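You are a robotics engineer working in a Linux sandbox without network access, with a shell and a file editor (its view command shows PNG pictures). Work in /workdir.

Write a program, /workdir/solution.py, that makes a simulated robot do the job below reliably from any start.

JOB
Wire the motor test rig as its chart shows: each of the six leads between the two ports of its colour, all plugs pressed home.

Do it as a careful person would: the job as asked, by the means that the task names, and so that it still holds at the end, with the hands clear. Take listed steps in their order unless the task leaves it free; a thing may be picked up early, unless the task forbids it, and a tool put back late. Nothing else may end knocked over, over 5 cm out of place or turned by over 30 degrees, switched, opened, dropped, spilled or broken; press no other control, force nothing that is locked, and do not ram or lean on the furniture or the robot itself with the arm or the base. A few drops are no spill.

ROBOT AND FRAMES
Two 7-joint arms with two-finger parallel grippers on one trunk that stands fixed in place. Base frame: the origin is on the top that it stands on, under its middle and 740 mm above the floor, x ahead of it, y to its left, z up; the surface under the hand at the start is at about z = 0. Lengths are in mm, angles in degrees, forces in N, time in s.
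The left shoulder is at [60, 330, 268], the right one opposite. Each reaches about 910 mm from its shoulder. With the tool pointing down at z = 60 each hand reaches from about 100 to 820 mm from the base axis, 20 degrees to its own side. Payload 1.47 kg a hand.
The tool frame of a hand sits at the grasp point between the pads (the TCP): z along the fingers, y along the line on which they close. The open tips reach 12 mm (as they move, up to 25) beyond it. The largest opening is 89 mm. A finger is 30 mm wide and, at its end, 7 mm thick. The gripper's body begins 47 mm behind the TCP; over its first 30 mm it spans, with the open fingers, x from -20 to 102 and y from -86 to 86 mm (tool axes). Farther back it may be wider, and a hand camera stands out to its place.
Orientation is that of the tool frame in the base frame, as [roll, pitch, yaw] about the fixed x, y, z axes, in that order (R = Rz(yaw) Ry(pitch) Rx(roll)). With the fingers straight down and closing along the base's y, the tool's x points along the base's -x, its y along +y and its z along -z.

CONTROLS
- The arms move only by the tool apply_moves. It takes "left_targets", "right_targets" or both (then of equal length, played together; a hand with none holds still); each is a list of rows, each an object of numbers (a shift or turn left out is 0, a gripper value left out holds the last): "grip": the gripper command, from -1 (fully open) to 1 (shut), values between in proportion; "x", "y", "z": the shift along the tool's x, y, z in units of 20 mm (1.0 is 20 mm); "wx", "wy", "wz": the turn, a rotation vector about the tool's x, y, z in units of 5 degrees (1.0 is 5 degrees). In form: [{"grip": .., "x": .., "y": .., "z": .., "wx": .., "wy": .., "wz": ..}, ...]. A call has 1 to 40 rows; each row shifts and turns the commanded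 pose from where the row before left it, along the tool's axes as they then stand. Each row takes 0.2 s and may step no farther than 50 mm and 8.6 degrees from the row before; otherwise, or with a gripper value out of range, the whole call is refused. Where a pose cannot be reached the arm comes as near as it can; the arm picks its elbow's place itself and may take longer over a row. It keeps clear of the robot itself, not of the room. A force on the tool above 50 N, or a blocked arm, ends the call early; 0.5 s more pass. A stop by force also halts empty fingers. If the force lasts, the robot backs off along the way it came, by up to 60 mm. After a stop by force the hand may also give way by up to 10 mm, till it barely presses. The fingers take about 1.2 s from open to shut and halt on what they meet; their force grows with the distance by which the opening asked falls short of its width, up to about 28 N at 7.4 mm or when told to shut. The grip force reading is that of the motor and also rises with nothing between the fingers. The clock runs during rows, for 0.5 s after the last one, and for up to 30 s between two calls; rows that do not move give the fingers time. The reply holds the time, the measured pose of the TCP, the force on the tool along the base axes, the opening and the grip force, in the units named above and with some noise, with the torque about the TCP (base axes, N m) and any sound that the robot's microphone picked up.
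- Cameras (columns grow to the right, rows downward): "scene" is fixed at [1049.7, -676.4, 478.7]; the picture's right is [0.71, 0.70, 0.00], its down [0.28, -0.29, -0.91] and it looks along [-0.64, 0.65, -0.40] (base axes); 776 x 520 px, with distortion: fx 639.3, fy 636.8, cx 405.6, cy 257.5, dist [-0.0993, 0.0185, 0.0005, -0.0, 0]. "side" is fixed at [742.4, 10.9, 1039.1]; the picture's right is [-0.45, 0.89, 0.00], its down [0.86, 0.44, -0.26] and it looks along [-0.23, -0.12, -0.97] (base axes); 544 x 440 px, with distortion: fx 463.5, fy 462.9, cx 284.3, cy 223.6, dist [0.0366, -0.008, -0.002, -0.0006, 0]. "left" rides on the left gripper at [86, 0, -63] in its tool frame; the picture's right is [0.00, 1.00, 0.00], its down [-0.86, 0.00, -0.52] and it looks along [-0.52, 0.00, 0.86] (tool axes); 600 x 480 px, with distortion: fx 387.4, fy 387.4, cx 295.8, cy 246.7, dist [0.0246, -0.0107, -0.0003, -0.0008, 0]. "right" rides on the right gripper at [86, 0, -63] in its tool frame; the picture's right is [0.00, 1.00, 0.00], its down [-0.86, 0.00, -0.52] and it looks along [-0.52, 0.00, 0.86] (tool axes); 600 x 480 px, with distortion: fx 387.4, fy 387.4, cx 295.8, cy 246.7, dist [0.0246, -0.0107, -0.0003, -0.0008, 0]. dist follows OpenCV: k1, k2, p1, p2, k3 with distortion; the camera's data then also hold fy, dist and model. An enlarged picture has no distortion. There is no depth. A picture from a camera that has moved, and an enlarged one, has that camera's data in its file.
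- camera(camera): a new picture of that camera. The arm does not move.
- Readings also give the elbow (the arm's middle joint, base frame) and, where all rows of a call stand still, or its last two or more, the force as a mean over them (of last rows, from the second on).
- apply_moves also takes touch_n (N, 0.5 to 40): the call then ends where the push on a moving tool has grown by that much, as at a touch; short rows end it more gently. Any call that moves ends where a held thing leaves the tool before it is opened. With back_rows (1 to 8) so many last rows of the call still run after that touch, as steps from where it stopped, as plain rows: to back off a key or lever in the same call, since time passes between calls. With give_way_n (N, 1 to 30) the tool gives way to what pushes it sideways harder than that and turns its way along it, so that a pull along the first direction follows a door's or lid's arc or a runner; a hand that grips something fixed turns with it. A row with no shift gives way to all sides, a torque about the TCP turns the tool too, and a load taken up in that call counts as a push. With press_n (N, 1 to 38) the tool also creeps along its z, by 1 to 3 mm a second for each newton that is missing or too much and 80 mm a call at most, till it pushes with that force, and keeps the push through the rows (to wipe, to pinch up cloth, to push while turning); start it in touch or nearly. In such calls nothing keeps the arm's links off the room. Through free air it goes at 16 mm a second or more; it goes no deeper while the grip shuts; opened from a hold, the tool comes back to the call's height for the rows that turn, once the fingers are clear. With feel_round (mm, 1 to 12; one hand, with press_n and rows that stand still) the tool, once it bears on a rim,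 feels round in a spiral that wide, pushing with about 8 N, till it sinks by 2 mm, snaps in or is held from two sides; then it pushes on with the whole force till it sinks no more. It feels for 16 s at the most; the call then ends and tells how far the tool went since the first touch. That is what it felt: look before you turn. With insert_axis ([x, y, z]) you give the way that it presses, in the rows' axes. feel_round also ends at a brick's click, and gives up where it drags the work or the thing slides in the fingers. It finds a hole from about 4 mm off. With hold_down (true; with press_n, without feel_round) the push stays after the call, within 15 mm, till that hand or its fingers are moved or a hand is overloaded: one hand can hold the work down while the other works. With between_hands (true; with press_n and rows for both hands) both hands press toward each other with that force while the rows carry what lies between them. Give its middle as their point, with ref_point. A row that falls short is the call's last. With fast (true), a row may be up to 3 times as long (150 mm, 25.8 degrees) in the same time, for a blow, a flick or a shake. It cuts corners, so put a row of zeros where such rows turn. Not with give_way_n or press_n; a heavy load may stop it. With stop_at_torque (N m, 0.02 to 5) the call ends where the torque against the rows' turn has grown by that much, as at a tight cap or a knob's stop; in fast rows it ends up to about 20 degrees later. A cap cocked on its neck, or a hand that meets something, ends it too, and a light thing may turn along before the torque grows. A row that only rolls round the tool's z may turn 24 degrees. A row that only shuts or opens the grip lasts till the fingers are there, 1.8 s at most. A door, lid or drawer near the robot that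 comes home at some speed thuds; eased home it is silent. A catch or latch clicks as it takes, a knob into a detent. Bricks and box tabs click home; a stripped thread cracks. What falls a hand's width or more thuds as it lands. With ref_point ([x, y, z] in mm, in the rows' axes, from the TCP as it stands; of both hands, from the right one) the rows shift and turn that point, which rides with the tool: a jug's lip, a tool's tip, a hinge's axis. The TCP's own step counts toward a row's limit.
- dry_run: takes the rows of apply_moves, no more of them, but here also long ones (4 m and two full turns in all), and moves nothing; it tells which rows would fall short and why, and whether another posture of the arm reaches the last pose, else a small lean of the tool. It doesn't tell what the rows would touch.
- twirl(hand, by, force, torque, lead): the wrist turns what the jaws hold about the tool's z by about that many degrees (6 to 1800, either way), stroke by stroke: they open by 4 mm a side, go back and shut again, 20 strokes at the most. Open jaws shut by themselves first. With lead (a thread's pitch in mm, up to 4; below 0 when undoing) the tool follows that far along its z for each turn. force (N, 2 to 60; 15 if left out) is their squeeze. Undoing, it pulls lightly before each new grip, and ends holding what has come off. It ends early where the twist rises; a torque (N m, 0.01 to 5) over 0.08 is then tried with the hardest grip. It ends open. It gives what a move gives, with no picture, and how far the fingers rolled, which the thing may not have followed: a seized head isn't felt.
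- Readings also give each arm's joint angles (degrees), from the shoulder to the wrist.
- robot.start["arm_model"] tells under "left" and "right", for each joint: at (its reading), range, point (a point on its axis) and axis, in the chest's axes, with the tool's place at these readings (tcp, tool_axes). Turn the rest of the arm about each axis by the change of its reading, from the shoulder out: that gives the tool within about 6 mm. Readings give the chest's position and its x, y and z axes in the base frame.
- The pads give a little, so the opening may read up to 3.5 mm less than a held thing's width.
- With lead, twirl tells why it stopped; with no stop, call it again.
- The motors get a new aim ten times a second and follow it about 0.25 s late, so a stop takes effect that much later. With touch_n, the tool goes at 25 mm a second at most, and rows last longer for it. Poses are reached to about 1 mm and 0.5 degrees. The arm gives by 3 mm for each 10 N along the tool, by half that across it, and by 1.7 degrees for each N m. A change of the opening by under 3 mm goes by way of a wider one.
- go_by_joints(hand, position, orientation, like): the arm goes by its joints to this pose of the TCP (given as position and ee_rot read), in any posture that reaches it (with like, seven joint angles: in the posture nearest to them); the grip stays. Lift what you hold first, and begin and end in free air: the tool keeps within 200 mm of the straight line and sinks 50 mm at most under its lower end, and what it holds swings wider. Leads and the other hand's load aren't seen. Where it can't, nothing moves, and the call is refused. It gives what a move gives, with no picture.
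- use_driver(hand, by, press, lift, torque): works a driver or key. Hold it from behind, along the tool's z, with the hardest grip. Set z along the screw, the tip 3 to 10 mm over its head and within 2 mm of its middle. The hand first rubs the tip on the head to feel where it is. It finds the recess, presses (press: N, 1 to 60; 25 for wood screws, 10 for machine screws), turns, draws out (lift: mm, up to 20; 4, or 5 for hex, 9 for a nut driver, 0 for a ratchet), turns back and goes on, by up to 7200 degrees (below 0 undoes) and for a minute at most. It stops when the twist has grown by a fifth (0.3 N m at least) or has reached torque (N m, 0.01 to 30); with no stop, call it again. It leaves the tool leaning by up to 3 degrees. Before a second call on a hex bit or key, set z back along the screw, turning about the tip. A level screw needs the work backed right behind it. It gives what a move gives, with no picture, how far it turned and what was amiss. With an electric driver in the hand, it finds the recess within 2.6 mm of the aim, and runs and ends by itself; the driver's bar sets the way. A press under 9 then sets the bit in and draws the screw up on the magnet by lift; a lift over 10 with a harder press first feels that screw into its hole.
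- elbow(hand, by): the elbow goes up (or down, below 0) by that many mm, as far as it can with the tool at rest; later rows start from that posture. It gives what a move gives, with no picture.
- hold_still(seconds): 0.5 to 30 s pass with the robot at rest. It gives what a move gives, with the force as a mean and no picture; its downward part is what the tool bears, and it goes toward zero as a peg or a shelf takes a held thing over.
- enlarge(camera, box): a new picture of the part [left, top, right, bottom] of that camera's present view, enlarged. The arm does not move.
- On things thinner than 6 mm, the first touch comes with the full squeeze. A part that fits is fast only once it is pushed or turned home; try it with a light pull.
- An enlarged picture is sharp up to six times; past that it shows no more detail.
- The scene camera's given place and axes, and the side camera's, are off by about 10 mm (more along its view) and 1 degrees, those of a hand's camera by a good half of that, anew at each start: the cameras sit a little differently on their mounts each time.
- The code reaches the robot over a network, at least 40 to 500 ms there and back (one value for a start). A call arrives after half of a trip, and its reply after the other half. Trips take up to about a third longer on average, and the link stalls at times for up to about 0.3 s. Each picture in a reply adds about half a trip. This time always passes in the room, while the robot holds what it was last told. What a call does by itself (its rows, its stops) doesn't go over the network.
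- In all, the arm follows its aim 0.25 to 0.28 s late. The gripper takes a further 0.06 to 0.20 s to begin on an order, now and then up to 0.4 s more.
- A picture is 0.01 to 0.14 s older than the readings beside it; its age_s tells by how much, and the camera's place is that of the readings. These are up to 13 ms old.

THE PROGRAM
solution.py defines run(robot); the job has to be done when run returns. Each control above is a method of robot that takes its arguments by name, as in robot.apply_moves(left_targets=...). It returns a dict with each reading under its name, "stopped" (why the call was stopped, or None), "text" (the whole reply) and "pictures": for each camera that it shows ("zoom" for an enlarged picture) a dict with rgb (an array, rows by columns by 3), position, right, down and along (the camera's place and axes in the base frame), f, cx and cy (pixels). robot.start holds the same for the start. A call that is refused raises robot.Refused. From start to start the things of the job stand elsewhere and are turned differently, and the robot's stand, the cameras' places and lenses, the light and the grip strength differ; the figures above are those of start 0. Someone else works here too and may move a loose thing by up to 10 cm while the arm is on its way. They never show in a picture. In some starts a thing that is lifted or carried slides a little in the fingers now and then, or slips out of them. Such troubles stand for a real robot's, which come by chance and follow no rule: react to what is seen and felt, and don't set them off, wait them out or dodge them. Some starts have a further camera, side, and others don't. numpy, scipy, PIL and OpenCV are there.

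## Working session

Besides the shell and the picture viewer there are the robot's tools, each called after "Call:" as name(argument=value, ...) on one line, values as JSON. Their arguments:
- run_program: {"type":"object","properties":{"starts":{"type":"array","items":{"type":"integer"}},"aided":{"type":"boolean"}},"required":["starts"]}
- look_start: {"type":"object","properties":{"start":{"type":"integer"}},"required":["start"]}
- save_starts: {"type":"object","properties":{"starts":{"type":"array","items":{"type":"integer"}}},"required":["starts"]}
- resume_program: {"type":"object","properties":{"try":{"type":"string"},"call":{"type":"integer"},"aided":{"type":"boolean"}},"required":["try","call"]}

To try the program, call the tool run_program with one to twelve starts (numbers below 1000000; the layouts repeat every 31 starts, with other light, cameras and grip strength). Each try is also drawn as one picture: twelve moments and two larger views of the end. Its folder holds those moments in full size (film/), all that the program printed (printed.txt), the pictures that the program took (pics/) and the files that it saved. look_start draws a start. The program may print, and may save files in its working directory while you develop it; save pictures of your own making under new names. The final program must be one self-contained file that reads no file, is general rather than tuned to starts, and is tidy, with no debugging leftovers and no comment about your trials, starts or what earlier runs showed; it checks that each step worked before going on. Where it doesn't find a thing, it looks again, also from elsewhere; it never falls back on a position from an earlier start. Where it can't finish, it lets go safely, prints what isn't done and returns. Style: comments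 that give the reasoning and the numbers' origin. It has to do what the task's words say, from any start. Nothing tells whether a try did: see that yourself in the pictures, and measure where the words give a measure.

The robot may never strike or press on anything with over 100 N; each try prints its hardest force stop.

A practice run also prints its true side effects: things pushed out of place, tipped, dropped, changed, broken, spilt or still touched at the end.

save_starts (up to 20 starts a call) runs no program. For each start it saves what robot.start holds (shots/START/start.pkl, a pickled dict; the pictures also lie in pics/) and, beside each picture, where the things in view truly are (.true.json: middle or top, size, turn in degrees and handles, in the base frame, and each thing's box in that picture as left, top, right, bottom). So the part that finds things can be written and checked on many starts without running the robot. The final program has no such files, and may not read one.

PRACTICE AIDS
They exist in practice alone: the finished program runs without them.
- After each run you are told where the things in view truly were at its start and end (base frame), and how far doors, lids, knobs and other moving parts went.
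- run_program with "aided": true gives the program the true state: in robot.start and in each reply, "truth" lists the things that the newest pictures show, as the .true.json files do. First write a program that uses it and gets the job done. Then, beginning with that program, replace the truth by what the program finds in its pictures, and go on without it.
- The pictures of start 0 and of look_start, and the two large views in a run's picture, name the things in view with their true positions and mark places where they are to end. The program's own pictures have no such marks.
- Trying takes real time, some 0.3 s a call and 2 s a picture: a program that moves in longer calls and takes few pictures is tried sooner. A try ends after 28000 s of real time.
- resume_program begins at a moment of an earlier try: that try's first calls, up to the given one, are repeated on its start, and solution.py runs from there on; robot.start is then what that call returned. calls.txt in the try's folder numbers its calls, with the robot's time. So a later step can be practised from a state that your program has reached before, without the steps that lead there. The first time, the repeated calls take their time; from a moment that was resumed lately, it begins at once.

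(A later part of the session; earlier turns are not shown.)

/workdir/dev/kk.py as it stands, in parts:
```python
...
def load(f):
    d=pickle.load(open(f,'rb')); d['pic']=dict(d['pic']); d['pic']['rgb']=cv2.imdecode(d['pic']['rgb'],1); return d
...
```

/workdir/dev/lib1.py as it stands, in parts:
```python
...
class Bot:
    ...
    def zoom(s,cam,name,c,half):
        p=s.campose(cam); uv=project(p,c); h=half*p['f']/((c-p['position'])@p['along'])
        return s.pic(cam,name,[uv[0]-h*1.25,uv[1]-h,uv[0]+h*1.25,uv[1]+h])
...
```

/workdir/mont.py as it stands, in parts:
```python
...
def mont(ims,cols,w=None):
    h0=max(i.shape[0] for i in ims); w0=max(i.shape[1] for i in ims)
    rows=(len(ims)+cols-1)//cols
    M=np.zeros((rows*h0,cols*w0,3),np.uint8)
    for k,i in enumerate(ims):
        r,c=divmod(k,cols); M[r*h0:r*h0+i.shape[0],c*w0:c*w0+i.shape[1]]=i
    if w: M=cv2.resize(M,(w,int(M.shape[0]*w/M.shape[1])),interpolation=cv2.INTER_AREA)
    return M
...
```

Call:
run_program(starts=[1096,1083,1078,1084,1087,1085,1088,1090,1092,1094,1099,1101])

```text
start 1096: the program ran to its end; ended at 751 s after 483 calls; force stops 0; side effects: none; picture: runs/035_start1096/film.png
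truly, at the start (base frame, mm): red lead middle [338.0, -264.0, 3.0]; red plug middle [448.0, -266.0, 6.0], turned -91.0 degrees; red plug middle [228.0, -261.0, 6.0], turned 89.0 degrees; black lead middle [365.0, -344.0, 3.0]; black plug middle [475.0, -342.0, 6.0], turned -89.0 degrees; black plug middle [254.0, -347.0, 6.0], turned 91.0 degrees; blue lead middle [305.0, 260.0, 3.0]; blue plug middle [415.0, 250.0, 6.0], turned -95.0 degrees; blue plug middle [195.0, 270.0, 6.0], turned 85.0 degrees; yellow lead middle [315.0, 348.0, 3.0]; yellow plug middle [424.0, 330.0, 6.0], turned -99.0 degrees; yellow plug middle [206.0, 366.0, 6.0], turned 81.0 degrees; orange lead middle [373.0, 310.0, 3.0]; orange plug middle [482.0, 327.0, 6.0], turned -81.0 degrees; orange plug middle [264.0, 293.0, 6.0], turned 99.0 degrees; sensor lead middle [385.0, -304.0, 3.0]
truly, at the end (base frame, mm): red lead middle [421.0, -57.0, 83.0]; red plug middle [413.0, -87.0, 45.0], turned -166.0 degrees; red plug middle [400.0, -39.0, 42.0], turned 15.0 degrees; black lead middle [443.0, -68.0, 103.0]; black plug middle [443.0, -87.0, 45.0], turned -156.0 degrees; black plug middle [432.0, -39.0, 42.0], turned 14.0 degrees; blue lead middle [402.0, 79.0, 95.0]; blue plug middle [386.0, 107.0, 40.0], turned 58.0 degrees; blue plug middle [398.0, 29.0, 42.0], turned 164.0 degrees; yellow lead middle [429.0, 79.0, 96.0]; yellow plug middle [414.0, 107.0, 40.0], turned 51.0 degrees; yellow plug middle [428.0, 29.0, 42.0], turned 166.0 degrees; orange lead middle [456.0, 81.0, 95.0]; orange plug middle [442.0, 107.0, 40.0], turned 60.0 degrees; orange plug middle [458.0, 29.0, 42.0], turned 164.0 degrees; sensor lead middle [454.0, 44.0, 92.0]
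Done: all twelve plugs snapped in and were seen to be home.

start 1083: the program ran to its end; ended at 701 s after 485 calls; force stops 0; side effects: none; picture: runs/035_start1083/film.png
truly, at the start (base frame, mm): red lead middle [365.0, -318.0, 3.0]; red plug middle [475.0, -326.0, 6.0], turned -94.0 degrees; red plug middle [255.0, -310.0, 6.0], turned 86.0 degrees; black lead middle [375.0, -394.0, 3.0]; black plug middle [485.0, -397.0, 6.0], turned -92.0 degrees; black plug middle [264.0, -389.0, 6.0], turned 88.0 degrees; blue lead middle [378.0, 204.0, 3.0]; blue plug middle [489.0, 205.0, 6.0], turned -90.0 degrees; blue plug middle [268.0, 204.0, 6.0], turned 90.0 degrees; yellow lead middle [295.0, 269.0, 4.0]; yellow plug middle [396.0, 315.0, 6.0], turned -65.0 degrees; yellow plug middle [193.0, 225.0, 6.0], turned 113.0 degrees; orange lead middle [403.0, 285.0, 3.0]; orange plug middle [511.0, 264.0, 6.0], turned -101.0 degrees; orange plug middle [294.0, 307.0, 6.0], turned 79.0 degrees; sensor lead middle [432.0, -363.0, 3.0]
truly, at the end (base frame, mm): red lead middle [470.0, -107.0, 83.0]; red plug middle [463.0, -137.0, 45.0], turned -166.0 degrees; red plug middle [450.0, -89.0, 42.0], turned 16.0 degrees; black lead middle [492.0, -118.0, 104.0]; black plug middle [493.0, -137.0, 45.0], turned -176.0 degrees; black plug middle [482.0, -89.0, 42.0], turned 15.0 degrees; blue lead middle [451.0, 29.0, 95.0]; blue plug middle [436.0, 57.0, 40.0], turned 59.0 degrees; blue plug middle [448.0, -21.0, 42.0], turned 165.0 degrees; yellow lead middle [479.0, 30.0, 95.0]; yellow plug middle [464.0, 57.0, 40.0], turned 59.0 degrees; yellow plug middle [478.0, -21.0, 42.0], turned 165.0 degrees; orange lead middle [506.0, 31.0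, 94.0]; orange plug middle [492.0, 57.0, 40.0], turned 59.0 degrees; orange plug middle [508.0, -21.0, 42.0], turned 165.0 degrees; sensor lead middle [503.0, -5.0, 92.0]
Done: all twelve plugs snapped in and were seen to be home.

start 1078: the program ran to its end; ended at 712 s after 475 calls; force stops 0; side effects: none; picture: runs/035_start1078/film.png
truly, at the start (base frame, mm): red lead middle [358.0, -328.0, 5.0]; red plug middle [468.0, -330.0, 6.0], turned -90.0 degrees; red plug middle [248.0, -324.0, 6.0], turned 89.0 degrees; black lead middle [323.0, -400.0, 3.0]; black plug middle [433.0, -393.0, 6.0], turned -87.0 degrees; black plug middle [213.0, -407.0, 6.0], turned 93.0 degrees; blue lead middle [399.0, 178.0, 9.0]; blue plug middle [510.0, 189.0, 6.0], turned -84.0 degrees; blue plug middle [290.0, 165.0, 6.0], turned 96.0 degrees; yellow lead middle [258.0, 197.0, 3.0]; yellow plug middle [367.0, 176.0, 6.0], turned -101.0 degrees; orange lead middle [390.0, 227.0, 3.0]; orange plug middle [500.0, 228.0, 6.0], turned -89.0 degrees; orange plug middle [279.0, 226.0, 6.0], turned 91.0 degrees; sensor lead middle [411.0, -320.0, 3.0]; white plug middle [515.0, -292.0, 5.0], turned -75.0 degrees
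truly, at the end (base frame, mm): red lead middle [421.0, -107.0, 84.0]; red plug middle [413.0, -137.0, 45.0], turned -168.0 degrees; red plug middle [400.0, -89.0, 42.0], turned 15.0 degrees; black lead middle [444.0, -117.0, 103.0]; black plug middle [443.0, -137.0, 45.0], turned -156.0 degrees; black plug middle [432.0, -89.0, 42.0], turned 15.0 degrees; blue lead middle [394.0, 18.0, 100.0]; blue plug middle [386.0, 57.0, 40.0], turned 12.0 degrees; blue plug middle [398.0, -21.0, 42.0], turned 164.0 degrees; yellow lead middle [425.0, 27.0, 98.0]; yellow plug middle [414.0, 57.0, 40.0], turned 36.0 degrees; yellow plug middle [428.0, -21.0, 42.0], turned 177.0 degrees; orange lead middle [456.0, 31.0, 95.0]; orange plug middle [442.0, 57.0, 40.0], turned 61.0 degrees; orange plug middle [458.0, -21.0, 42.0], turned 165.0 degrees; sensor lead middle [454.0, -5.0, 92.0]
Done: all twelve plugs snapped in and were seen to be home.

start 1084: the program ran to its end; ended at 956 s after 525 calls; force stops 0; side effects: none; picture: runs/035_start1084/film.png
truly, at the start (base frame, mm): red lead middle [376.0, -306.0, 3.0]; red plug middle [486.0, -294.0, 6.0], turned -84.0 degrees; red plug middle [266.0, -317.0, 6.0], turned 96.0 degrees; black lead middle [282.0, -395.0, 3.0]; black plug middle [392.0, -402.0, 6.0], turned -93.0 degrees; black plug middle [171.0, -389.0, 6.0], turned 87.0 degrees; blue lead middle [425.0, 190.0, 3.0]; blue plug middle [535.0, 180.0, 6.0], turned -95.0 degrees; blue plug middle [315.0, 200.0, 6.0], turned 85.0 degrees; yellow lead middle [449.0, 302.0, 3.0]; yellow plug middle [559.0, 295.0, 6.0], turned -93.0 degrees; yellow plug middle [339.0, 308.0, 6.0], turned 87.0 degrees; orange lead middle [364.0, 246.0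, 3.0]; orange plug middle [473.0, 264.0, 6.0], turned -81.0 degrees; orange plug middle [255.0, 227.0, 6.0], turned 99.0 degrees; sensor lead middle [420.0, -362.0, 3.0]
truly, at the end (base frame, mm): red lead middle [469.0, -107.0, 82.0]; red plug middle [463.0, -137.0, 45.0], turned -138.0 degrees; red plug middle [450.0, -89.0, 42.0], turned 26.0 degrees; black lead middle [494.0, -116.0, 102.0]; black plug middle [493.0, -137.0, 45.0], turned -154.0 degrees; black plug middle [482.0, -89.0, 42.0], turned 13.0 degrees; blue lead middle [448.0, 26.0, 98.0]; blue plug middle [436.0, 57.0, 40.0], turned 23.0 degrees; blue plug middle [448.0, -21.0, 42.0], turned 173.0 degrees; yellow lead middle [479.0, 30.0, 95.0]; yellow plug middle [464.0, 57.0, 40.0], turned 57.0 degrees; yellow plug middle [478.0, -21.0, 42.0], turned 164.0 degrees; orange lead middle [506.0, 30.0, 95.0]; orange plug middle [492.0, 57.0, 40.0], turned 58.0 degrees; orange plug middle [508.0, -21.0, 42.0], turned 163.0 degrees; sensor lead middle [505.0, -6.0, 92.0]
Done: all twelve plugs snapped in and were seen to be home.

start 1087: the program ran to its end; ended at 929 s after 615 calls; force stops 0; side effects: none; picture: runs/035_start1087/film.png
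truly, at the start (base frame, mm): red lead middle [402.0, -259.0, 3.0]; red plug middle [512.0, -276.0, 6.0], turned -99.0 degrees; red plug middle [293.0, -242.0, 6.0], turned 81.0 degrees; black lead middle [277.0, -334.0, 3.0]; black plug middle [386.0, -353.0, 6.0], turned -100.0 degrees; black plug middle [168.0, -315.0, 6.0], turned 80.0 degrees; blue lead middle [335.0, 266.0, 3.0]; blue plug middle [445.0, 270.0, 6.0], turned -88.0 degrees; blue plug middle [224.0, 263.0, 6.0], turned 92.0 degrees; yellow lead middle [388.0, 348.0, 3.0]; yellow plug middle [498.0, 349.0, 6.0], turned -90.0 degrees; yellow plug middle [277.0, 347.0, 6.0], turned 90.0 degrees; orange lead middle [335.0, 306.0, 3.0]; orange plug middle [446.0, 308.0, 6.0], turned -89.0 degrees; orange plug middle [225.0, 303.0, 6.0], turned 91.0 degrees; sensor lead middle [296.0, -286.0, 3.0]
truly, at the end (base frame, mm): red lead middle [420.0, -59.0, 85.0]; red plug middle [413.0, -87.0, 45.0], turned -156.0 degrees; red plug middle [400.0, -39.0, 42.0], turned 16.0 degrees; black lead middle [444.0, -67.0, 104.0]; black plug middle [443.0, -87.0, 45.0], turned 162.0 degrees; black plug middle [432.0, -39.0, 42.0], turned 1.0 degrees; blue lead middle [398.0, 76.0, 98.0]; blue plug middle [386.0, 107.0, 40.0], turned 14.0 degrees; blue plug middle [398.0, 29.0, 42.0], turned 164.0 degrees; yellow lead middle [429.0, 80.0, 95.0]; yellow plug middle [414.0, 107.0, 40.0], turned 60.0 degrees; yellow plug middle [428.0, 29.0, 42.0], turned 164.0 degrees; orange lead middle [457.0, 81.0, 95.0]; orange plug middle [442.0, 107.0, 40.0], turned 59.0 degrees; orange plug middle [458.0, 29.0, 42.0], turned 164.0 degrees; sensor lead middle [455.0, 44.0, 92.0]
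black lead: the fingers did not close on the plug
white lead: the lead was not found
white lead: the lead was not found
Done: all twelve plugs snapped in and were seen to be home.

start 1085: the program ran to its end; ended at 790 s after 486 calls; force stops 0; side effects: none; picture: runs/035_start1085/film.png
truly, at the start (base frame, mm): red lead middle [353.0, -346.0, 4.0]; red plug middle [457.0, -305.0, 6.0], turned -70.0 degrees; red plug middle [250.0, -385.0, 6.0], turned 110.0 degrees; black lead middle [418.0, -403.0, 3.0]; black plug middle [528.0, -403.0, 6.0], turned -90.0 degrees; black plug middle [307.0, -403.0, 6.0], turned 90.0 degrees; blue lead middle [329.0, 216.0, 8.0]; blue plug middle [440.0, 203.0, 6.0], turned -96.0 degrees; blue plug middle [220.0, 227.0, 6.0], turned 84.0 degrees; yellow lead middle [456.0, 290.0, 3.0]; yellow plug middle [566.0, 283.0, 6.0], turned -94.0 degrees; yellow plug middle [346.0, 297.0, 6.0], turned 86.0 degrees; orange lead middle [420.0, 230.0, 3.0]; orange plug middle [531.0, 229.0, 6.0], turned -90.0 degrees; orange plug middle [310.0, 230.0, 6.0], turned 90.0 degrees; sensor lead middle [366.0, -350.0, 3.0]
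truly, at the end (base frame, mm): red lead middle [470.0, -107.0, 83.0]; red plug middle [463.0, -137.0, 45.0], turned -156.0 degrees; red plug middle [450.0, -89.0, 42.0], turned 13.0 degrees; black lead middle [493.0, -116.0, 103.0]; black plug middle [493.0, -137.0, 45.0], turned -156.0 degrees; black plug middle [482.0, -89.0, 42.0], turned 15.0 degrees; blue lead middle [446.0, 19.0, 100.0]; blue plug middle [436.0, 57.0, 40.0], turned 6.0 degrees; blue plug middle [448.0, -21.0, 42.0], turned 163.0 degrees; yellow lead middle [479.0, 30.0, 95.0]; yellow plug middle [464.0, 57.0, 40.0], turned 57.0 degrees; yellow plug middle [478.0, -21.0, 42.0], turned 163.0 degrees; orange lead middle [507.0, 31.0, 95.0]; orange plug middle [492.0, 57.0, 40.0], turned 60.0 degrees; orange plug middle [508.0, -21.0, 42.0], turned 164.0 degrees; sensor lead middle [504.0, -6.0, 92.0]
Done: all twelve plugs snapped in and were seen to be home.

start 1088: the program ran to its end; ended at 907 s after 485 calls; force stops 0; side effects: none; picture: runs/035_start1088/film.png
truly, at the start (base frame, mm): red lead middle [297.0, -330.0, 3.0]; red plug middle [408.0, -330.0, 6.0], turned -90.0 degrees; red plug middle [187.0, -330.0, 6.0], turned 90.0 degrees; black lead middle [388.0, -402.0, 3.0]; black plug middle [498.0, -402.0, 6.0], turned -90.0 degrees; black plug middle [277.0, -402.0, 6.0], turned 90.0 degrees; blue lead middle [303.0, 193.0, 3.0]; blue plug middle [413.0, 185.0, 6.0], turned -94.0 degrees; blue plug middle [193.0, 202.0, 6.0], turned 86.0 degrees; yellow lead middle [386.0, 297.0, 3.0]; yellow plug middle [496.0, 297.0, 6.0], turned -90.0 degrees; yellow plug middle [275.0, 297.0, 6.0], turned 90.0 degrees; orange lead middle [287.0, 260.0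, 3.0]; orange plug middle [397.0, 267.0, 6.0], turned -86.0 degrees; orange plug middle [176.0, 253.0, 6.0], turned 94.0 degrees; sensor lead middle [395.0, -363.0, 3.0]
truly, at the end (base frame, mm): red lead middle [417.0, -107.0, 83.0]; red plug middle [413.0, -137.0, 45.0], turned -156.0 degrees; red plug middle [400.0, -89.0, 42.0], turned 15.0 degrees; black lead middle [444.0, -118.0, 103.0]; black plug middle [443.0, -137.0, 45.0], turned -157.0 degrees; black plug middle [432.0, -89.0, 42.0], turned 14.0 degrees; blue lead middle [402.0, 29.0, 96.0]; blue plug middle [386.0, 57.0, 40.0], turned 62.0 degrees; blue plug middle [398.0, -21.0, 42.0], turned 163.0 degrees; yellow lead middle [429.0, 31.0, 95.0]; yellow plug middle [414.0, 57.0, 40.0], turned 61.0 degrees; yellow plug middle [428.0, -21.0, 42.0], turned 163.0 degrees; orange lead middle [457.0, 31.0, 95.0]; orange plug middle [442.0, 57.0, 40.0], turned 58.0 degrees; orange plug middle [458.0, -21.0, 42.0], turned 163.0 degrees; sensor lead middle [454.0, -5.0, 92.0]
Done: all twelve plugs snapped in and were seen to be home.

start 1090: the program ran to its end; ended at 874 s after 489 calls; force stops 0; side effects: none; picture: runs/035_start1090/film.png
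truly, at the start (base frame, mm): red lead middle [336.0, -253.0, 3.0]; red plug middle [447.0, -259.0, 6.0], turned -93.0 degrees; red plug middle [226.0, -248.0, 6.0], turned 87.0 degrees; black lead middle [367.0, -351.0, 4.0]; black plug middle [477.0, -344.0, 6.0], turned -87.0 degrees; black plug middle [256.0, -358.0, 6.0], turned 92.0 degrees; blue lead middle [373.0, 254.0, 3.0]; blue plug middle [484.0, 244.0, 6.0], turned -95.0 degrees; blue plug middle [264.0, 264.0, 6.0], turned 85.0 degrees; yellow lead middle [354.0, 353.0, 3.0]; yellow plug middle [464.0, 343.0, 6.0], turned -95.0 degrees; yellow plug middle [244.0, 362.0, 6.0], turned 85.0 degrees; orange lead middle [377.0, 288.0, 3.0]; orange plug middle [487.0, 276.0, 6.0], turned -96.0 degrees; orange plug middle [267.0, 301.0, 6.0], turned 84.0 degrees; sensor lead middle [301.0, -331.0, 3.0]
truly, at the end (base frame, mm): red lead middle [419.0, -57.0, 82.0]; red plug middle [413.0, -87.0, 45.0], turned -169.0 degrees; red plug middle [400.0, -39.0, 42.0], turned 13.0 degrees; black lead middle [443.0, -67.0, 103.0]; black plug middle [443.0, -87.0, 45.0], turned -157.0 degrees; black plug middle [432.0, -39.0, 42.0], turned 15.0 degrees; blue lead middle [401.0, 80.0, 95.0]; blue plug middle [386.0, 107.0, 40.0], turned 60.0 degrees; blue plug middle [398.0, 29.0, 42.0], turned 164.0 degrees; yellow lead middle [420.0, 69.0, 97.0]; yellow plug middle [414.0, 107.0, 40.0], turned 61.0 degrees; yellow plug middle [428.0, 29.0, 42.0], turned -75.0 degrees; orange lead middle [456.0, 79.0, 96.0]; orange plug middle [442.0, 107.0, 40.0], turned 45.0 degrees; orange plug middle [458.0, 29.0, 42.0], turned 164.0 degrees; sensor lead middle [455.0, 45.0, 92.0]
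yellow lead: the plug does not sit right in the fingers
Done: all twelve plugs snapped in and were seen to be home.

start 1092: the program ran to its end; ended at 830 s after 485 calls; force stops 0; side effects: none; picture: runs/035_start1092/film.png
truly, at the start (base frame, mm): red lead middle [397.0, -325.0, 3.0]; red plug middle [508.0, -325.0, 6.0], turned -90.0 degrees; red plug middle [287.0, -325.0, 6.0], turned 90.0 degrees; black lead middle [414.0, -396.0, 3.0]; black plug middle [524.0, -400.0, 6.0], turned -92.0 degrees; black plug middle [303.0, -392.0, 6.0], turned 88.0 degrees; blue lead middle [433.0, 197.0, 3.0]; blue plug middle [543.0, 192.0, 6.0], turned -93.0 degrees; blue plug middle [323.0, 203.0, 6.0], turned 87.0 degrees; yellow lead middle [456.0, 296.0, 3.0]; yellow plug middle [566.0, 286.0, 6.0], turned -95.0 degrees; yellow plug middle [346.0, 305.0, 6.0], turned 85.0 degrees; orange lead middle [341.0, 231.0, 3.0]; orange plug middle [451.0, 232.0, 6.0], turned -90.0 degrees; orange plug middle [230.0, 231.0, 6.0], turned 90.0 degrees; sensor lead middle [442.0, -361.0, 3.0]
truly, at the end (base frame, mm): red lead middle [468.0, -108.0, 84.0]; red plug middle [463.0, -138.0, 45.0], turned -157.0 degrees; red plug middle [450.0, -89.0, 42.0], turned 14.0 degrees; black lead middle [494.0, -117.0, 102.0]; black plug middle [493.0, -137.0, 45.0], turned -153.0 degrees; black plug middle [482.0, -89.0, 42.0], turned 14.0 degrees; blue lead middle [451.0, 30.0, 96.0]; blue plug middle [436.0, 57.0, 40.0], turned 58.0 degrees; blue plug middle [448.0, -21.0, 42.0], turned 163.0 degrees; yellow lead middle [479.0, 30.0, 95.0]; yellow plug middle [464.0, 57.0, 40.0], turned 62.0 degrees; yellow plug middle [478.0, -21.0, 42.0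], turned 164.0 degrees; orange lead middle [506.0, 31.0, 95.0]; orange plug middle [492.0, 57.0, 40.0], turned 62.0 degrees; orange plug middle [508.0, -21.0, 42.0], turned 164.0 degrees; sensor lead middle [505.0, -5.0, 92.0]
Done: all twelve plugs snapped in and were seen to be home.

start 1094: the program ran to its end; ended at 1138 s after 578 calls; force stops 0; side effects: none; picture: runs/035_start1094/film.png
truly, at the start (base frame, mm): red lead middle [355.0, -284.0, 10.0]; red plug middle [466.0, -291.0, 6.0], turned -93.0 degrees; red plug middle [245.0, -278.0, 6.0], turned 87.0 degrees; black lead middle [413.0, -348.0, 3.0]; black plug middle [523.0, -355.0, 6.0], turned -93.0 degrees; black plug middle [302.0, -342.0, 6.0], turned 87.0 degrees; blue lead middle [347.0, 275.0, 8.0]; blue plug middle [458.0, 269.0, 6.0], turned -93.0 degrees; blue plug middle [237.0, 281.0, 6.0], turned 87.0 degrees; yellow lead middle [452.0, 340.0, 3.0]; yellow plug middle [562.0, 333.0, 6.0], turned -94.0 degrees; yellow plug middle [341.0, 346.0, 6.0], turned 86.0 degrees; orange lead middle [439.0, 283.0, 3.0]; orange plug middle [549.0, 261.0, 6.0], turned -97.0 degrees; orange plug middle [330.0, 287.0, 6.0], turned 83.0 degrees; sensor lead middle [422.0, -295.0, 2.0]
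truly, at the end (base frame, mm): red lead middle [470.0, -55.0, 81.0]; red plug middle [463.0, -87.0, 45.0], turned 168.0 degrees; red plug middle [450.0, -39.0, 42.0], turned 16.0 degrees; black lead middle [491.0, -72.0, 101.0]; black plug middle [493.0, -87.0, 45.0], turned -155.0 degrees; black plug middle [482.0, -39.0, 42.0], turned 14.0 degrees; blue lead middle [448.0, 71.0, 100.0]; blue plug middle [436.0, 107.0, 40.0], turned 7.0 degrees; blue plug middle [448.0, 29.0, 42.0], turned 165.0 degrees; yellow lead middle [476.0, 80.0, 96.0]; yellow plug middle [464.0, 107.0, 40.0], turned 62.0 degrees; yellow plug middle [478.0, 29.0, 42.0], turned 165.0 degrees; orange lead middle [492.0, 72.0, 99.0]; orange plug middle [492.0, 107.0, 40.0], turned 18.0 degrees; orange plug middle [508.0, 29.0, 42.0], turned 162.0 degrees; sensor lead middle [523.0, 51.0, 76.0]
white lead: a pose was out of reach
white lead: a pose was out of reach
white lead: a pose was out of reach
white lead: a pose was out of reach
white lead: a pose was out of reach
white lead: a pose was out of reach
white lead: a pose was out of reach
white lead: a pose was out of reach
white lead: a pose was out of reach
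white lead: a pose was out of reach
Done: all twelve plugs snapped in and were seen to be home.

start 1099: the program ran to its end; ended at 866 s after 509 calls; force stops 0; side effects: none; picture: runs/035_start1099/film.png
truly, at the start (base frame, mm): red lead middle [412.0, -303.0, 3.0]; red plug middle [520.0, -325.0, 6.0], turned -102.0 degrees; red plug middle [304.0, -280.0, 6.0], turned 78.0 degrees; black lead middle [415.0, -401.0, 3.0]; black plug middle [525.0, -401.0, 6.0], turned -89.0 degrees; black plug middle [304.0, -403.0, 6.0], turned 91.0 degrees; blue lead middle [405.0, 191.0, 3.0]; blue plug middle [514.0, 175.0, 6.0], turned -98.0 degrees; blue plug middle [296.0, 207.0, 6.0], turned 82.0 degrees; yellow lead middle [436.0, 300.0, 3.0]; yellow plug middle [547.0, 296.0, 6.0], turned -92.0 degrees; yellow plug middle [326.0, 305.0, 6.0], turned 88.0 degrees; orange lead middle [455.0, 242.0, 3.0]; orange plug middle [565.0, 235.0, 6.0], turned -93.0 degrees; orange plug middle [344.0, 248.0, 6.0], turned 87.0 degrees; sensor lead middle [434.0, -362.0, 3.0]
truly, at the end (base frame, mm): red lead middle [471.0, -108.0, 83.0]; red plug middle [463.0, -137.0, 45.0], turned -159.0 degrees; red plug middle [450.0, -89.0, 42.0], turned 14.0 degrees; black lead middle [493.0, -117.0, 103.0]; black plug middle [493.0, -137.0, 45.0], turned -169.0 degrees; black plug middle [482.0, -89.0, 42.0], turned 15.0 degrees; blue lead middle [444.0, 25.0, 99.0]; blue plug middle [436.0, 57.0, 40.0], turned 6.0 degrees; blue plug middle [448.0, -21.0, 42.0], turned 179.0 degrees; yellow lead middle [479.0, 30.0, 95.0]; yellow plug middle [464.0, 57.0, 40.0], turned 58.0 degrees; yellow plug middle [478.0, -21.0, 42.0], turned 164.0 degrees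; orange lead middle [506.0, 30.0, 95.0]; orange plug middle [492.0, 57.0, 40.0], turned 52.0 degrees; orange plug middle [508.0, -21.0, 42.0], turned 165.0 degrees; sensor lead middle [504.0, -5.0, 92.0]
blue lead: a plug slipped out of the fingers
Done: all twelve plugs snapped in and were seen to be home.

start 1101: the program ran to its end; ended at 752 s after 477 calls; force stops 0; side effects: none; picture: runs/035_start1101/film.png
truly, at the start (base frame, mm): red lead middle [454.0, -320.0, 3.0]; red plug middle [564.0, -329.0, 6.0], turned -94.0 degrees; red plug middle [344.0, -312.0, 6.0], turned 86.0 degrees; black lead middle [418.0, -403.0, 3.0]; black plug middle [529.0, -403.0, 6.0], turned -90.0 degrees; black plug middle [307.0, -403.0, 6.0], turned 90.0 degrees; blue lead middle [355.0, 222.0, 3.0]; blue plug middle [466.0, 210.0, 6.0], turned -96.0 degrees; blue plug middle [246.0, 234.0, 6.0], turned 84.0 degrees; yellow lead middle [333.0, 269.0, 3.0]; yellow plug middle [444.0, 270.0, 6.0], turned -90.0 degrees; yellow plug middle [222.0, 268.0, 6.0], turned 91.0 degrees; orange lead middle [448.0, 253.0, 5.0]; orange plug middle [558.0, 264.0, 6.0], turned -87.0 degrees; orange plug middle [337.0, 245.0, 7.0], turned 95.0 degrees; sensor lead middle [419.0, -354.0, 3.0]
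truly, at the end (base frame, mm): red lead middle [470.0, -108.0, 83.0]; red plug middle [463.0, -137.0, 45.0], turned -158.0 degrees; red plug middle [450.0, -89.0, 42.0], turned 13.0 degrees; black lead middle [494.0, -118.0, 103.0]; black plug middle [493.0, -137.0, 45.0], turned -155.0 degrees; black plug middle [482.0, -89.0, 42.0], turned 16.0 degrees; blue lead middle [451.0, 30.0, 95.0]; blue plug middle [436.0, 57.0, 40.0], turned 62.0 degrees; blue plug middle [448.0, -21.0, 42.0], turned 164.0 degrees; yellow lead middle [477.0, 31.0, 95.0]; yellow plug middle [464.0, 57.0, 40.0], turned 58.0 degrees; yellow plug middle [478.0, -21.0, 42.0], turned 163.0 degrees; orange lead middle [504.0, 22.0, 100.0]; orange plug middle [492.0, 57.0, 40.0], turned -3.0 degrees; orange plug middle [508.0, -21.0, 42.0], turned 164.0 degrees; sensor lead middle [507.0, -6.0, 93.0]
Done: all twelve plugs snapped in and were seen to be home.
```

```bash
cd /workdir && cat dev/whites.py && python3 dev/whites.py 035; cat runs/035_start1094/printed.txt
```

```text
import sys,glob,json,cv2,numpy as np
sys.path.insert(0,'/workdir'); from mont import mont
ims=[]
for d in sorted(glob.glob(f'/workdir/runs/{sys.argv[1]}_start*')):
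    calls=[l.split()[-1] for l in open(d+'/calls.txt') if l.strip()]
    n=0
    for c in calls[-2::-1]:
        if c!='enlarge': break
        n+=1
    fs=sorted(glob.glob(d+'/pics/*zoom.png'),key=lambda f:int(f.split('/')[-1].split('_')[0]))
    pick=fs[-4:-2] if n==12 else fs[-min(n,2):] if n<12 else fs[-4:-2]
    for f in pick:
        im=cv2.imread(f); cv2.putText(im,f'{d.split("start")[-1]} n={n}',(5,40),0,1.3,(0,255,0),3); ims.append(im)
cv2.imwrite('/workdir/v/a.png',mont(ims,6,1900))
white lead: a pose was out of reach
white lead: a pose was out of reach
white lead: a pose was out of reach
white lead: a pose was out of reach
white lead: a pose was out of reach
white lead: a pose was out of reach
white lead: a pose was out of reach
white lead: a pose was out of reach
white lead: a pose was out of reach
white lead: a pose was out of reach
Done: all twelve plugs snapped in and were seen to be home.
```

View /workdir/v/a.png

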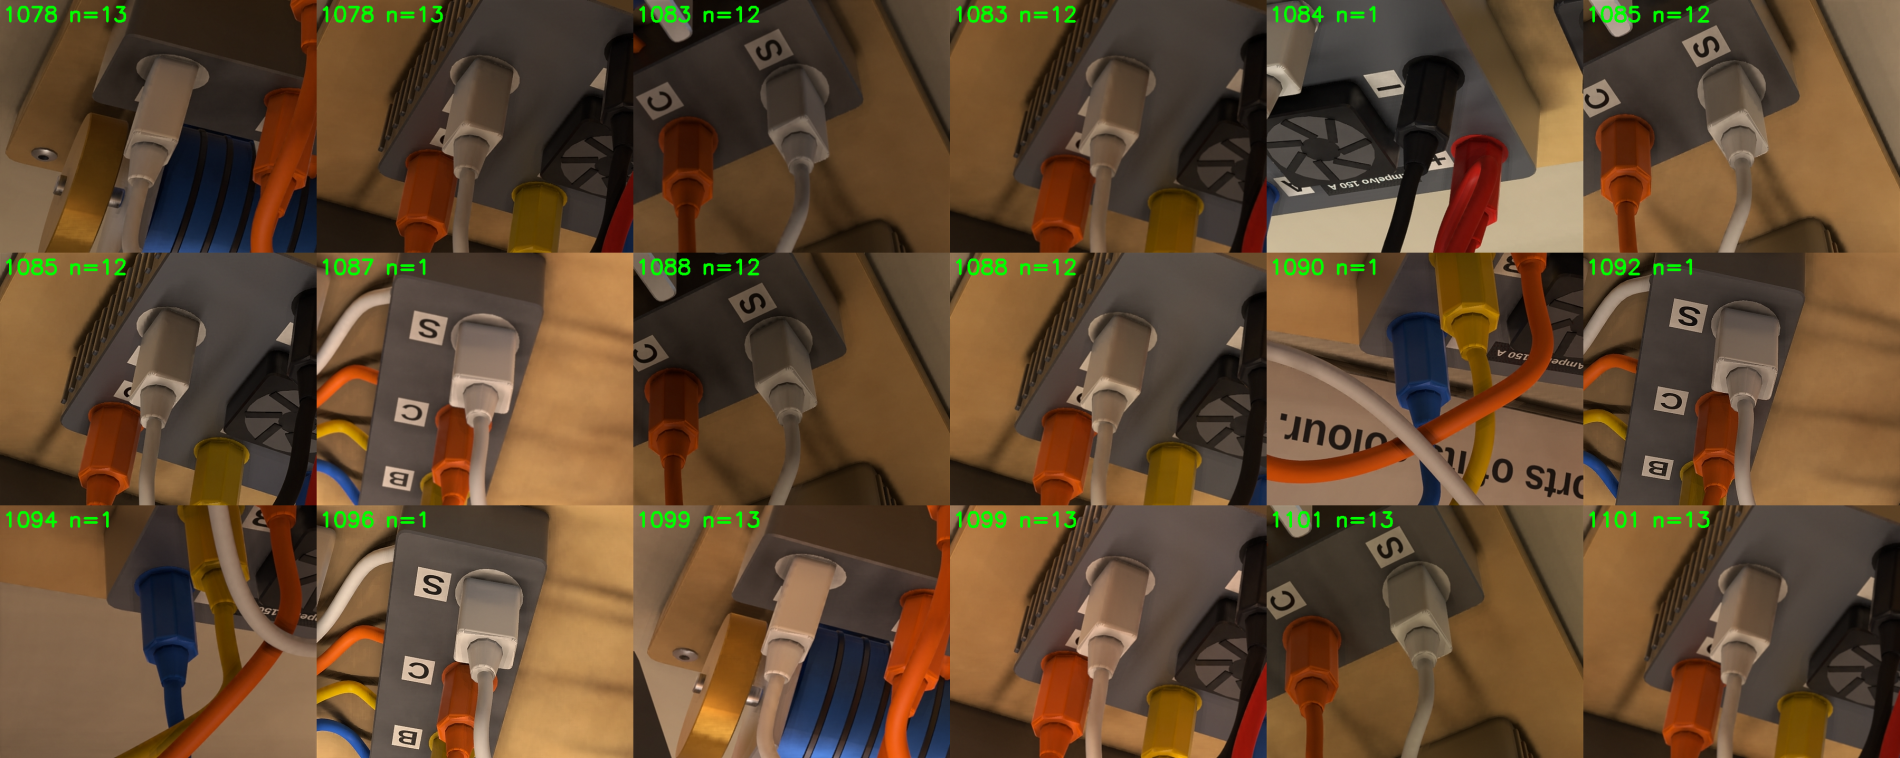

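View /workdir/runs/035_start1094/film.png

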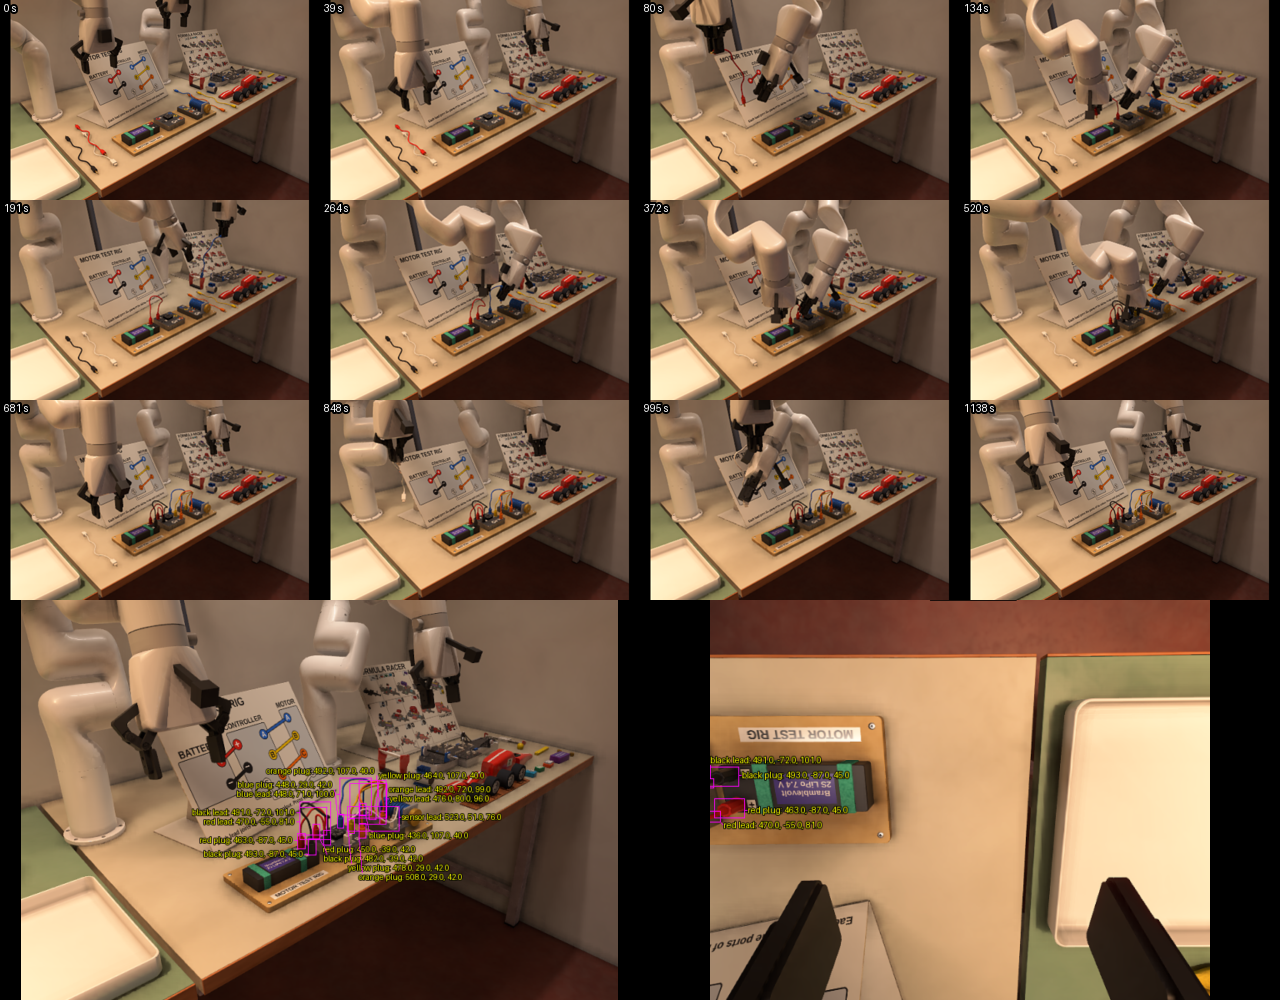

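```bash
cd /workdir && sed -n 1,75p src/00_head.py; ls runs/035_start1094 | head; f=$(ls runs/035_start1094/pics/*zoom.json | tail -1); cat $f; sed -n 415,470p runs/035_start1094/calls.txt | awk '{printf "%s %s %s; ", $1,$2,$4}'
```

```text
"""Wire the motor test rig: six leads, twelve plugs, each pressed home.

The plugs lie flat but go in upright, and the sockets stand too close for a
hand lying on its side.  A lifted lead, though, lets its free plug hang pin
down.  So one hand lifts the lead, the other takes the hanging plug in a grip
fit for plugging, the first lets go and takes the other end the same way, and
then each hand presses its plug home on its own side of the rig.

Lengths are in mm, angles in degrees, all in the base frame unless noted.
"""
import copy
import math
from collections import namedtuple
from contextlib import suppress
from itertools import product

import cv2
import numpy as np
from scipy.optimize import least_squares
from scipy.spatial.transform import Rotation

HANDS = ("left", "right")
SIDE = {"left": 1, "right": -1}
OTHER = {"left": "right", "right": "left"}
UP = np.array([0.0, 0.0, 1.0])

# The rig's build, triangulated from hand-camera pictures: each lead's socket
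# for the left and for the right hand.  x runs to the rig's front and y to its
# left, from the controller's blue socket; z is the height over the bench.
# The order sweeps from the rear row to the front one: the hands lean to the
# front, so they always lean away from the leads that already stand.
SOCKETS = {
    "red": {"left": (2, -68, 33.5), "right": (15, -116, 36.5)},
    "blue": {"left": (-12, 78, 31.5), "right": (0, 0, 33.5)},
    "black": {"left": (34, -68, 33.5), "right": (45, -116, 36.5)},
    "yellow": {"left": (16, 78, 31.5), "right": (30, 0, 33.5)},
    "orange": {"left": (44, 78, 31.5), "right": (60, 0, 33.5)},
    "white": {"left": (74, 78, 31.5), "right": (62, -42, 33.5)},
}
SOCKET_POINTS = np.array([p for pair in SOCKETS.values() for p in pair.values()], float)

# The fingers are 30 mm wide.  When they are nearly shut their tips end 25.3 mm
# past the TCP: that is the TCP's height with the tips on the bench.
FINGER_TIP = 25.3
FINGER_HALF = 15.0
# The hand leans this far from an upright plug, towards its camera.  With less
# the cable would run into the palm, with more the camera would touch the rig.
LEAN = 28.0


# ---------------------------------------------------------------- geometry

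def unit(v):
    v = np.asarray(v, float)
    return v / np.linalg.norm(v, axis=-1, keepdims=True)


def turn(vector):
    """Rotation matrix of a rotation vector in degrees."""
    return Rotation.from_rotvec(vector, degrees=True).as_matrix()


def turn_of(matrix):
    return Rotation.from_matrix(matrix).as_rotvec(degrees=True)


def turn_onto(a, b):
    """The smallest rotation that takes the direction a to the direction b."""
    axis = np.cross(a, b)
    size = np.linalg.norm(axis)
    return turn(axis / max(size, 1e-9) * math.degrees(math.atan2(size, a @ b)))


def heading(angle):
    return np.array([math.cos(math.radians(angle)), math.sin(math.radians(angle)), 0.0])
calls.txt
film
film.png
pics
printed.txt
solution.py
{"position": [682.0, 132.3, 217.7], "right": [0.2609, -0.9654, 0.0017], "down": [-0.6057, -0.1624, 0.7789], "along": [-0.7517, -0.2042, -0.6271], "f": 2499.3, "cx": 50.4, "cy": 82.6, "age_s": 0.038}415 767.6 enlarge; 416 777.5 apply_moves; 417 777.9 enlarge; 418 788.6 apply_moves; 419 790.6 apply_moves; 420 792.3 apply_moves; 421 797.5 apply_moves; 422 798.6 apply_moves; 423 800.5 hold_still; 424 801.8 apply_moves; 425 802.9 apply_moves; 426 804.8 hold_still; 427 805.9 apply_moves; 428 807.0 apply_moves; 429 808.9 hold_still; 430 810.1 apply_moves; 431 811.2 apply_moves; 432 813.0 hold_still; 433 814.1 apply_moves; 434 815.2 apply_moves; 435 817.1 hold_still; 436 818.3 apply_moves; 437 819.5 apply_moves; 438 821.4 hold_still; 439 822.5 apply_moves; 440 823.7 apply_moves; 441 825.6 hold_still; 442 826.7 apply_moves; 443 827.8 apply_moves; 444 829.7 hold_still; 445 830.8 apply_moves; 446 831.9 apply_moves; 447 833.8 hold_still; 448 835.0 apply_moves; 449 836.1 apply_moves; 450 837.9 hold_still; 451 839.4 apply_moves; 452 843.7 apply_moves; 453 848.5 apply_moves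; 454 853.6 apply_moves; 455 858.6 apply_moves; 456 864.9 apply_moves; 457 866.3 apply_moves; 458 868.3 hold_still; 459 871.2 apply_moves; 460 878.8 apply_moves; 461 883.1 apply_moves; 462 883.5 enlarge; 463 884.1 enlarge; 464 884.7 enlarge; 465 885.4 enlarge; 466 886.0 enlarge; 467 886.7 enlarge; 468 887.3 enlarge; 469 887.8 enlarge; 470 888.4 enlarge; 
```

```bash
cd /workdir && cat > dev/whites.py <<'EOF'
"""Last close-up of each white socket: whites.py RUN  (rig origin = nearest of the four known placements)."""
import sys,glob,json,cv2,numpy as np
sys.path.insert(0,'/workdir'); from mont import mont
ims=[]
for d in sorted(glob.glob(f'/workdir/runs/{sys.argv[1]}_start*')):
    fs=sorted(glob.glob(d+'/pics/*zoom.png'),key=lambda f:int(f.split('/')[-1].split('_')[0]))[-22:]
    cams=[]
    for f in fs:
        j=json.load(open(f[:-3]+'json')); h,w=cv2.imread(f).shape[:2]
        ray=np.array(j['along'])+np.array(j['right'])*(w/2-j['cx'])/j['f']+np.array(j['down'])*(h/2-j['cy'])/j['f']
        p=np.array(j['position']); cams.append(p+ray*(47-p[2])/ray[2])
    cams=np.array(cams)
    S=np.array([(2,-68),(15,-116),(-12,78),(0,0),(34,-68),(45,-116),(16,78),(30,0),(44,78),(60,0),(74,78),(62,-42)],float)
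    o=min(([x,y] for x in (398,448) for y in (-21,29)),key=lambda o:np.sort(np.linalg.norm(cams[:,None,:2]-S-o,axis=-1).min(1))[:12].sum())
    for k,name in ((10,'motor'),(11,'ctrl')):
        near=[i for i in range(len(fs)) if np.linalg.norm(cams[i,:2]-S[k]-o)<12]
        im=cv2.imread(fs[near[-1]]) if near else np.zeros((480,600,3),np.uint8)
        cv2.putText(im,f'{d.split("start")[-1]} {name}',(5,40),0,1.3,(0,255,0),3); ims.append(im)
cv2.imwrite('/workdir/v/a.png',mont(ims,6,1900))
EOF
python3 dev/whites.py 035; ls runs/035_start1094/pics | sort -n | awk 'NR%2==0' | tr '\n' ' ' | tail -c 2200
```

```text
000_left.png 000_right.png 000_scene.png 000_side.png 001_left.png 002_right.png 009_left.png 010_right.png 013_left.png 014_right.png 017_left.png 018_right.png 021_right.png 022_left.png 023_zoom.png 024_zoom.png 028_zoom.png 044_zoom.png 048_zoom.png 050_zoom.png 063_zoom.png 067_zoom.png 069_zoom.png 078_zoom.png 079_zoom.png 096_zoom.png 097_zoom.png 113_zoom.png 114_zoom.png 118_zoom.png 129_zoom.png 132_zoom.png 134_zoom.png 148_zoom.png 152_zoom.png 154_zoom.png 163_zoom.png 164_zoom.png 177_zoom.png 179_zoom.png 194_zoom.png 195_zoom.png 199_zoom.png 211_zoom.png 214_zoom.png 216_zoom.png 229_zoom.png 233_zoom.png 235_zoom.png 243_zoom.png 244_zoom.png 259_zoom.png 260_zoom.png 275_zoom.png 276_zoom.png 279_zoom.png 292_zoom.png 295_zoom.png 297_zoom.png 308_zoom.png 311_zoom.png 313_zoom.png 322_zoom.png 323_zoom.png 338_zoom.png 339_zoom.png 354_zoom.png 355_zoom.png 358_zoom.png 369_zoom.png 372_zoom.png 374_zoom.png 384_zoom.png 388_zoom.png 390_zoom.png 399_zoom.png 400_zoom.png 415_zoom.png 416_zoom.png 428_zoom.png 429_zoom.png 433_zoom.png 443_zoom.png 446_zoom.png 449_zoom.png 451_zoom.png 463_zoom.png 466_zoom.png 468_zoom.png 515_zoom.png 516_zoom.png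 517_zoom.png 518_zoom.png 519_zoom.png 520_zoom.png 521_zoom.png 522_zoom.png 523_zoom.png 524_zoom.png 525_zoom.png 528_zoom.png 529_zoom.png 530_zoom.png 533_zoom.png 542_zoom.png 545_zoom.png 548_zoom.png 551_zoom.png 554_zoom.png 556_zoom.png 569_zoom.png 572_zoom.png 574_zoom.png 576_zoom.png 586_zoom.png 587_zoom.png 606_zoom.png 607_zoom.png 621_zoom.png 622_zoom.png 623_zoom.png 624_zoom.png 625_zoom.png 626_zoom.png 627_zoom.png 628_zoom.png 629_zoom.png 630_zoom.png 631_zoom.png 632_zoom.png 633_zoom.png 635_zoom.png 
```

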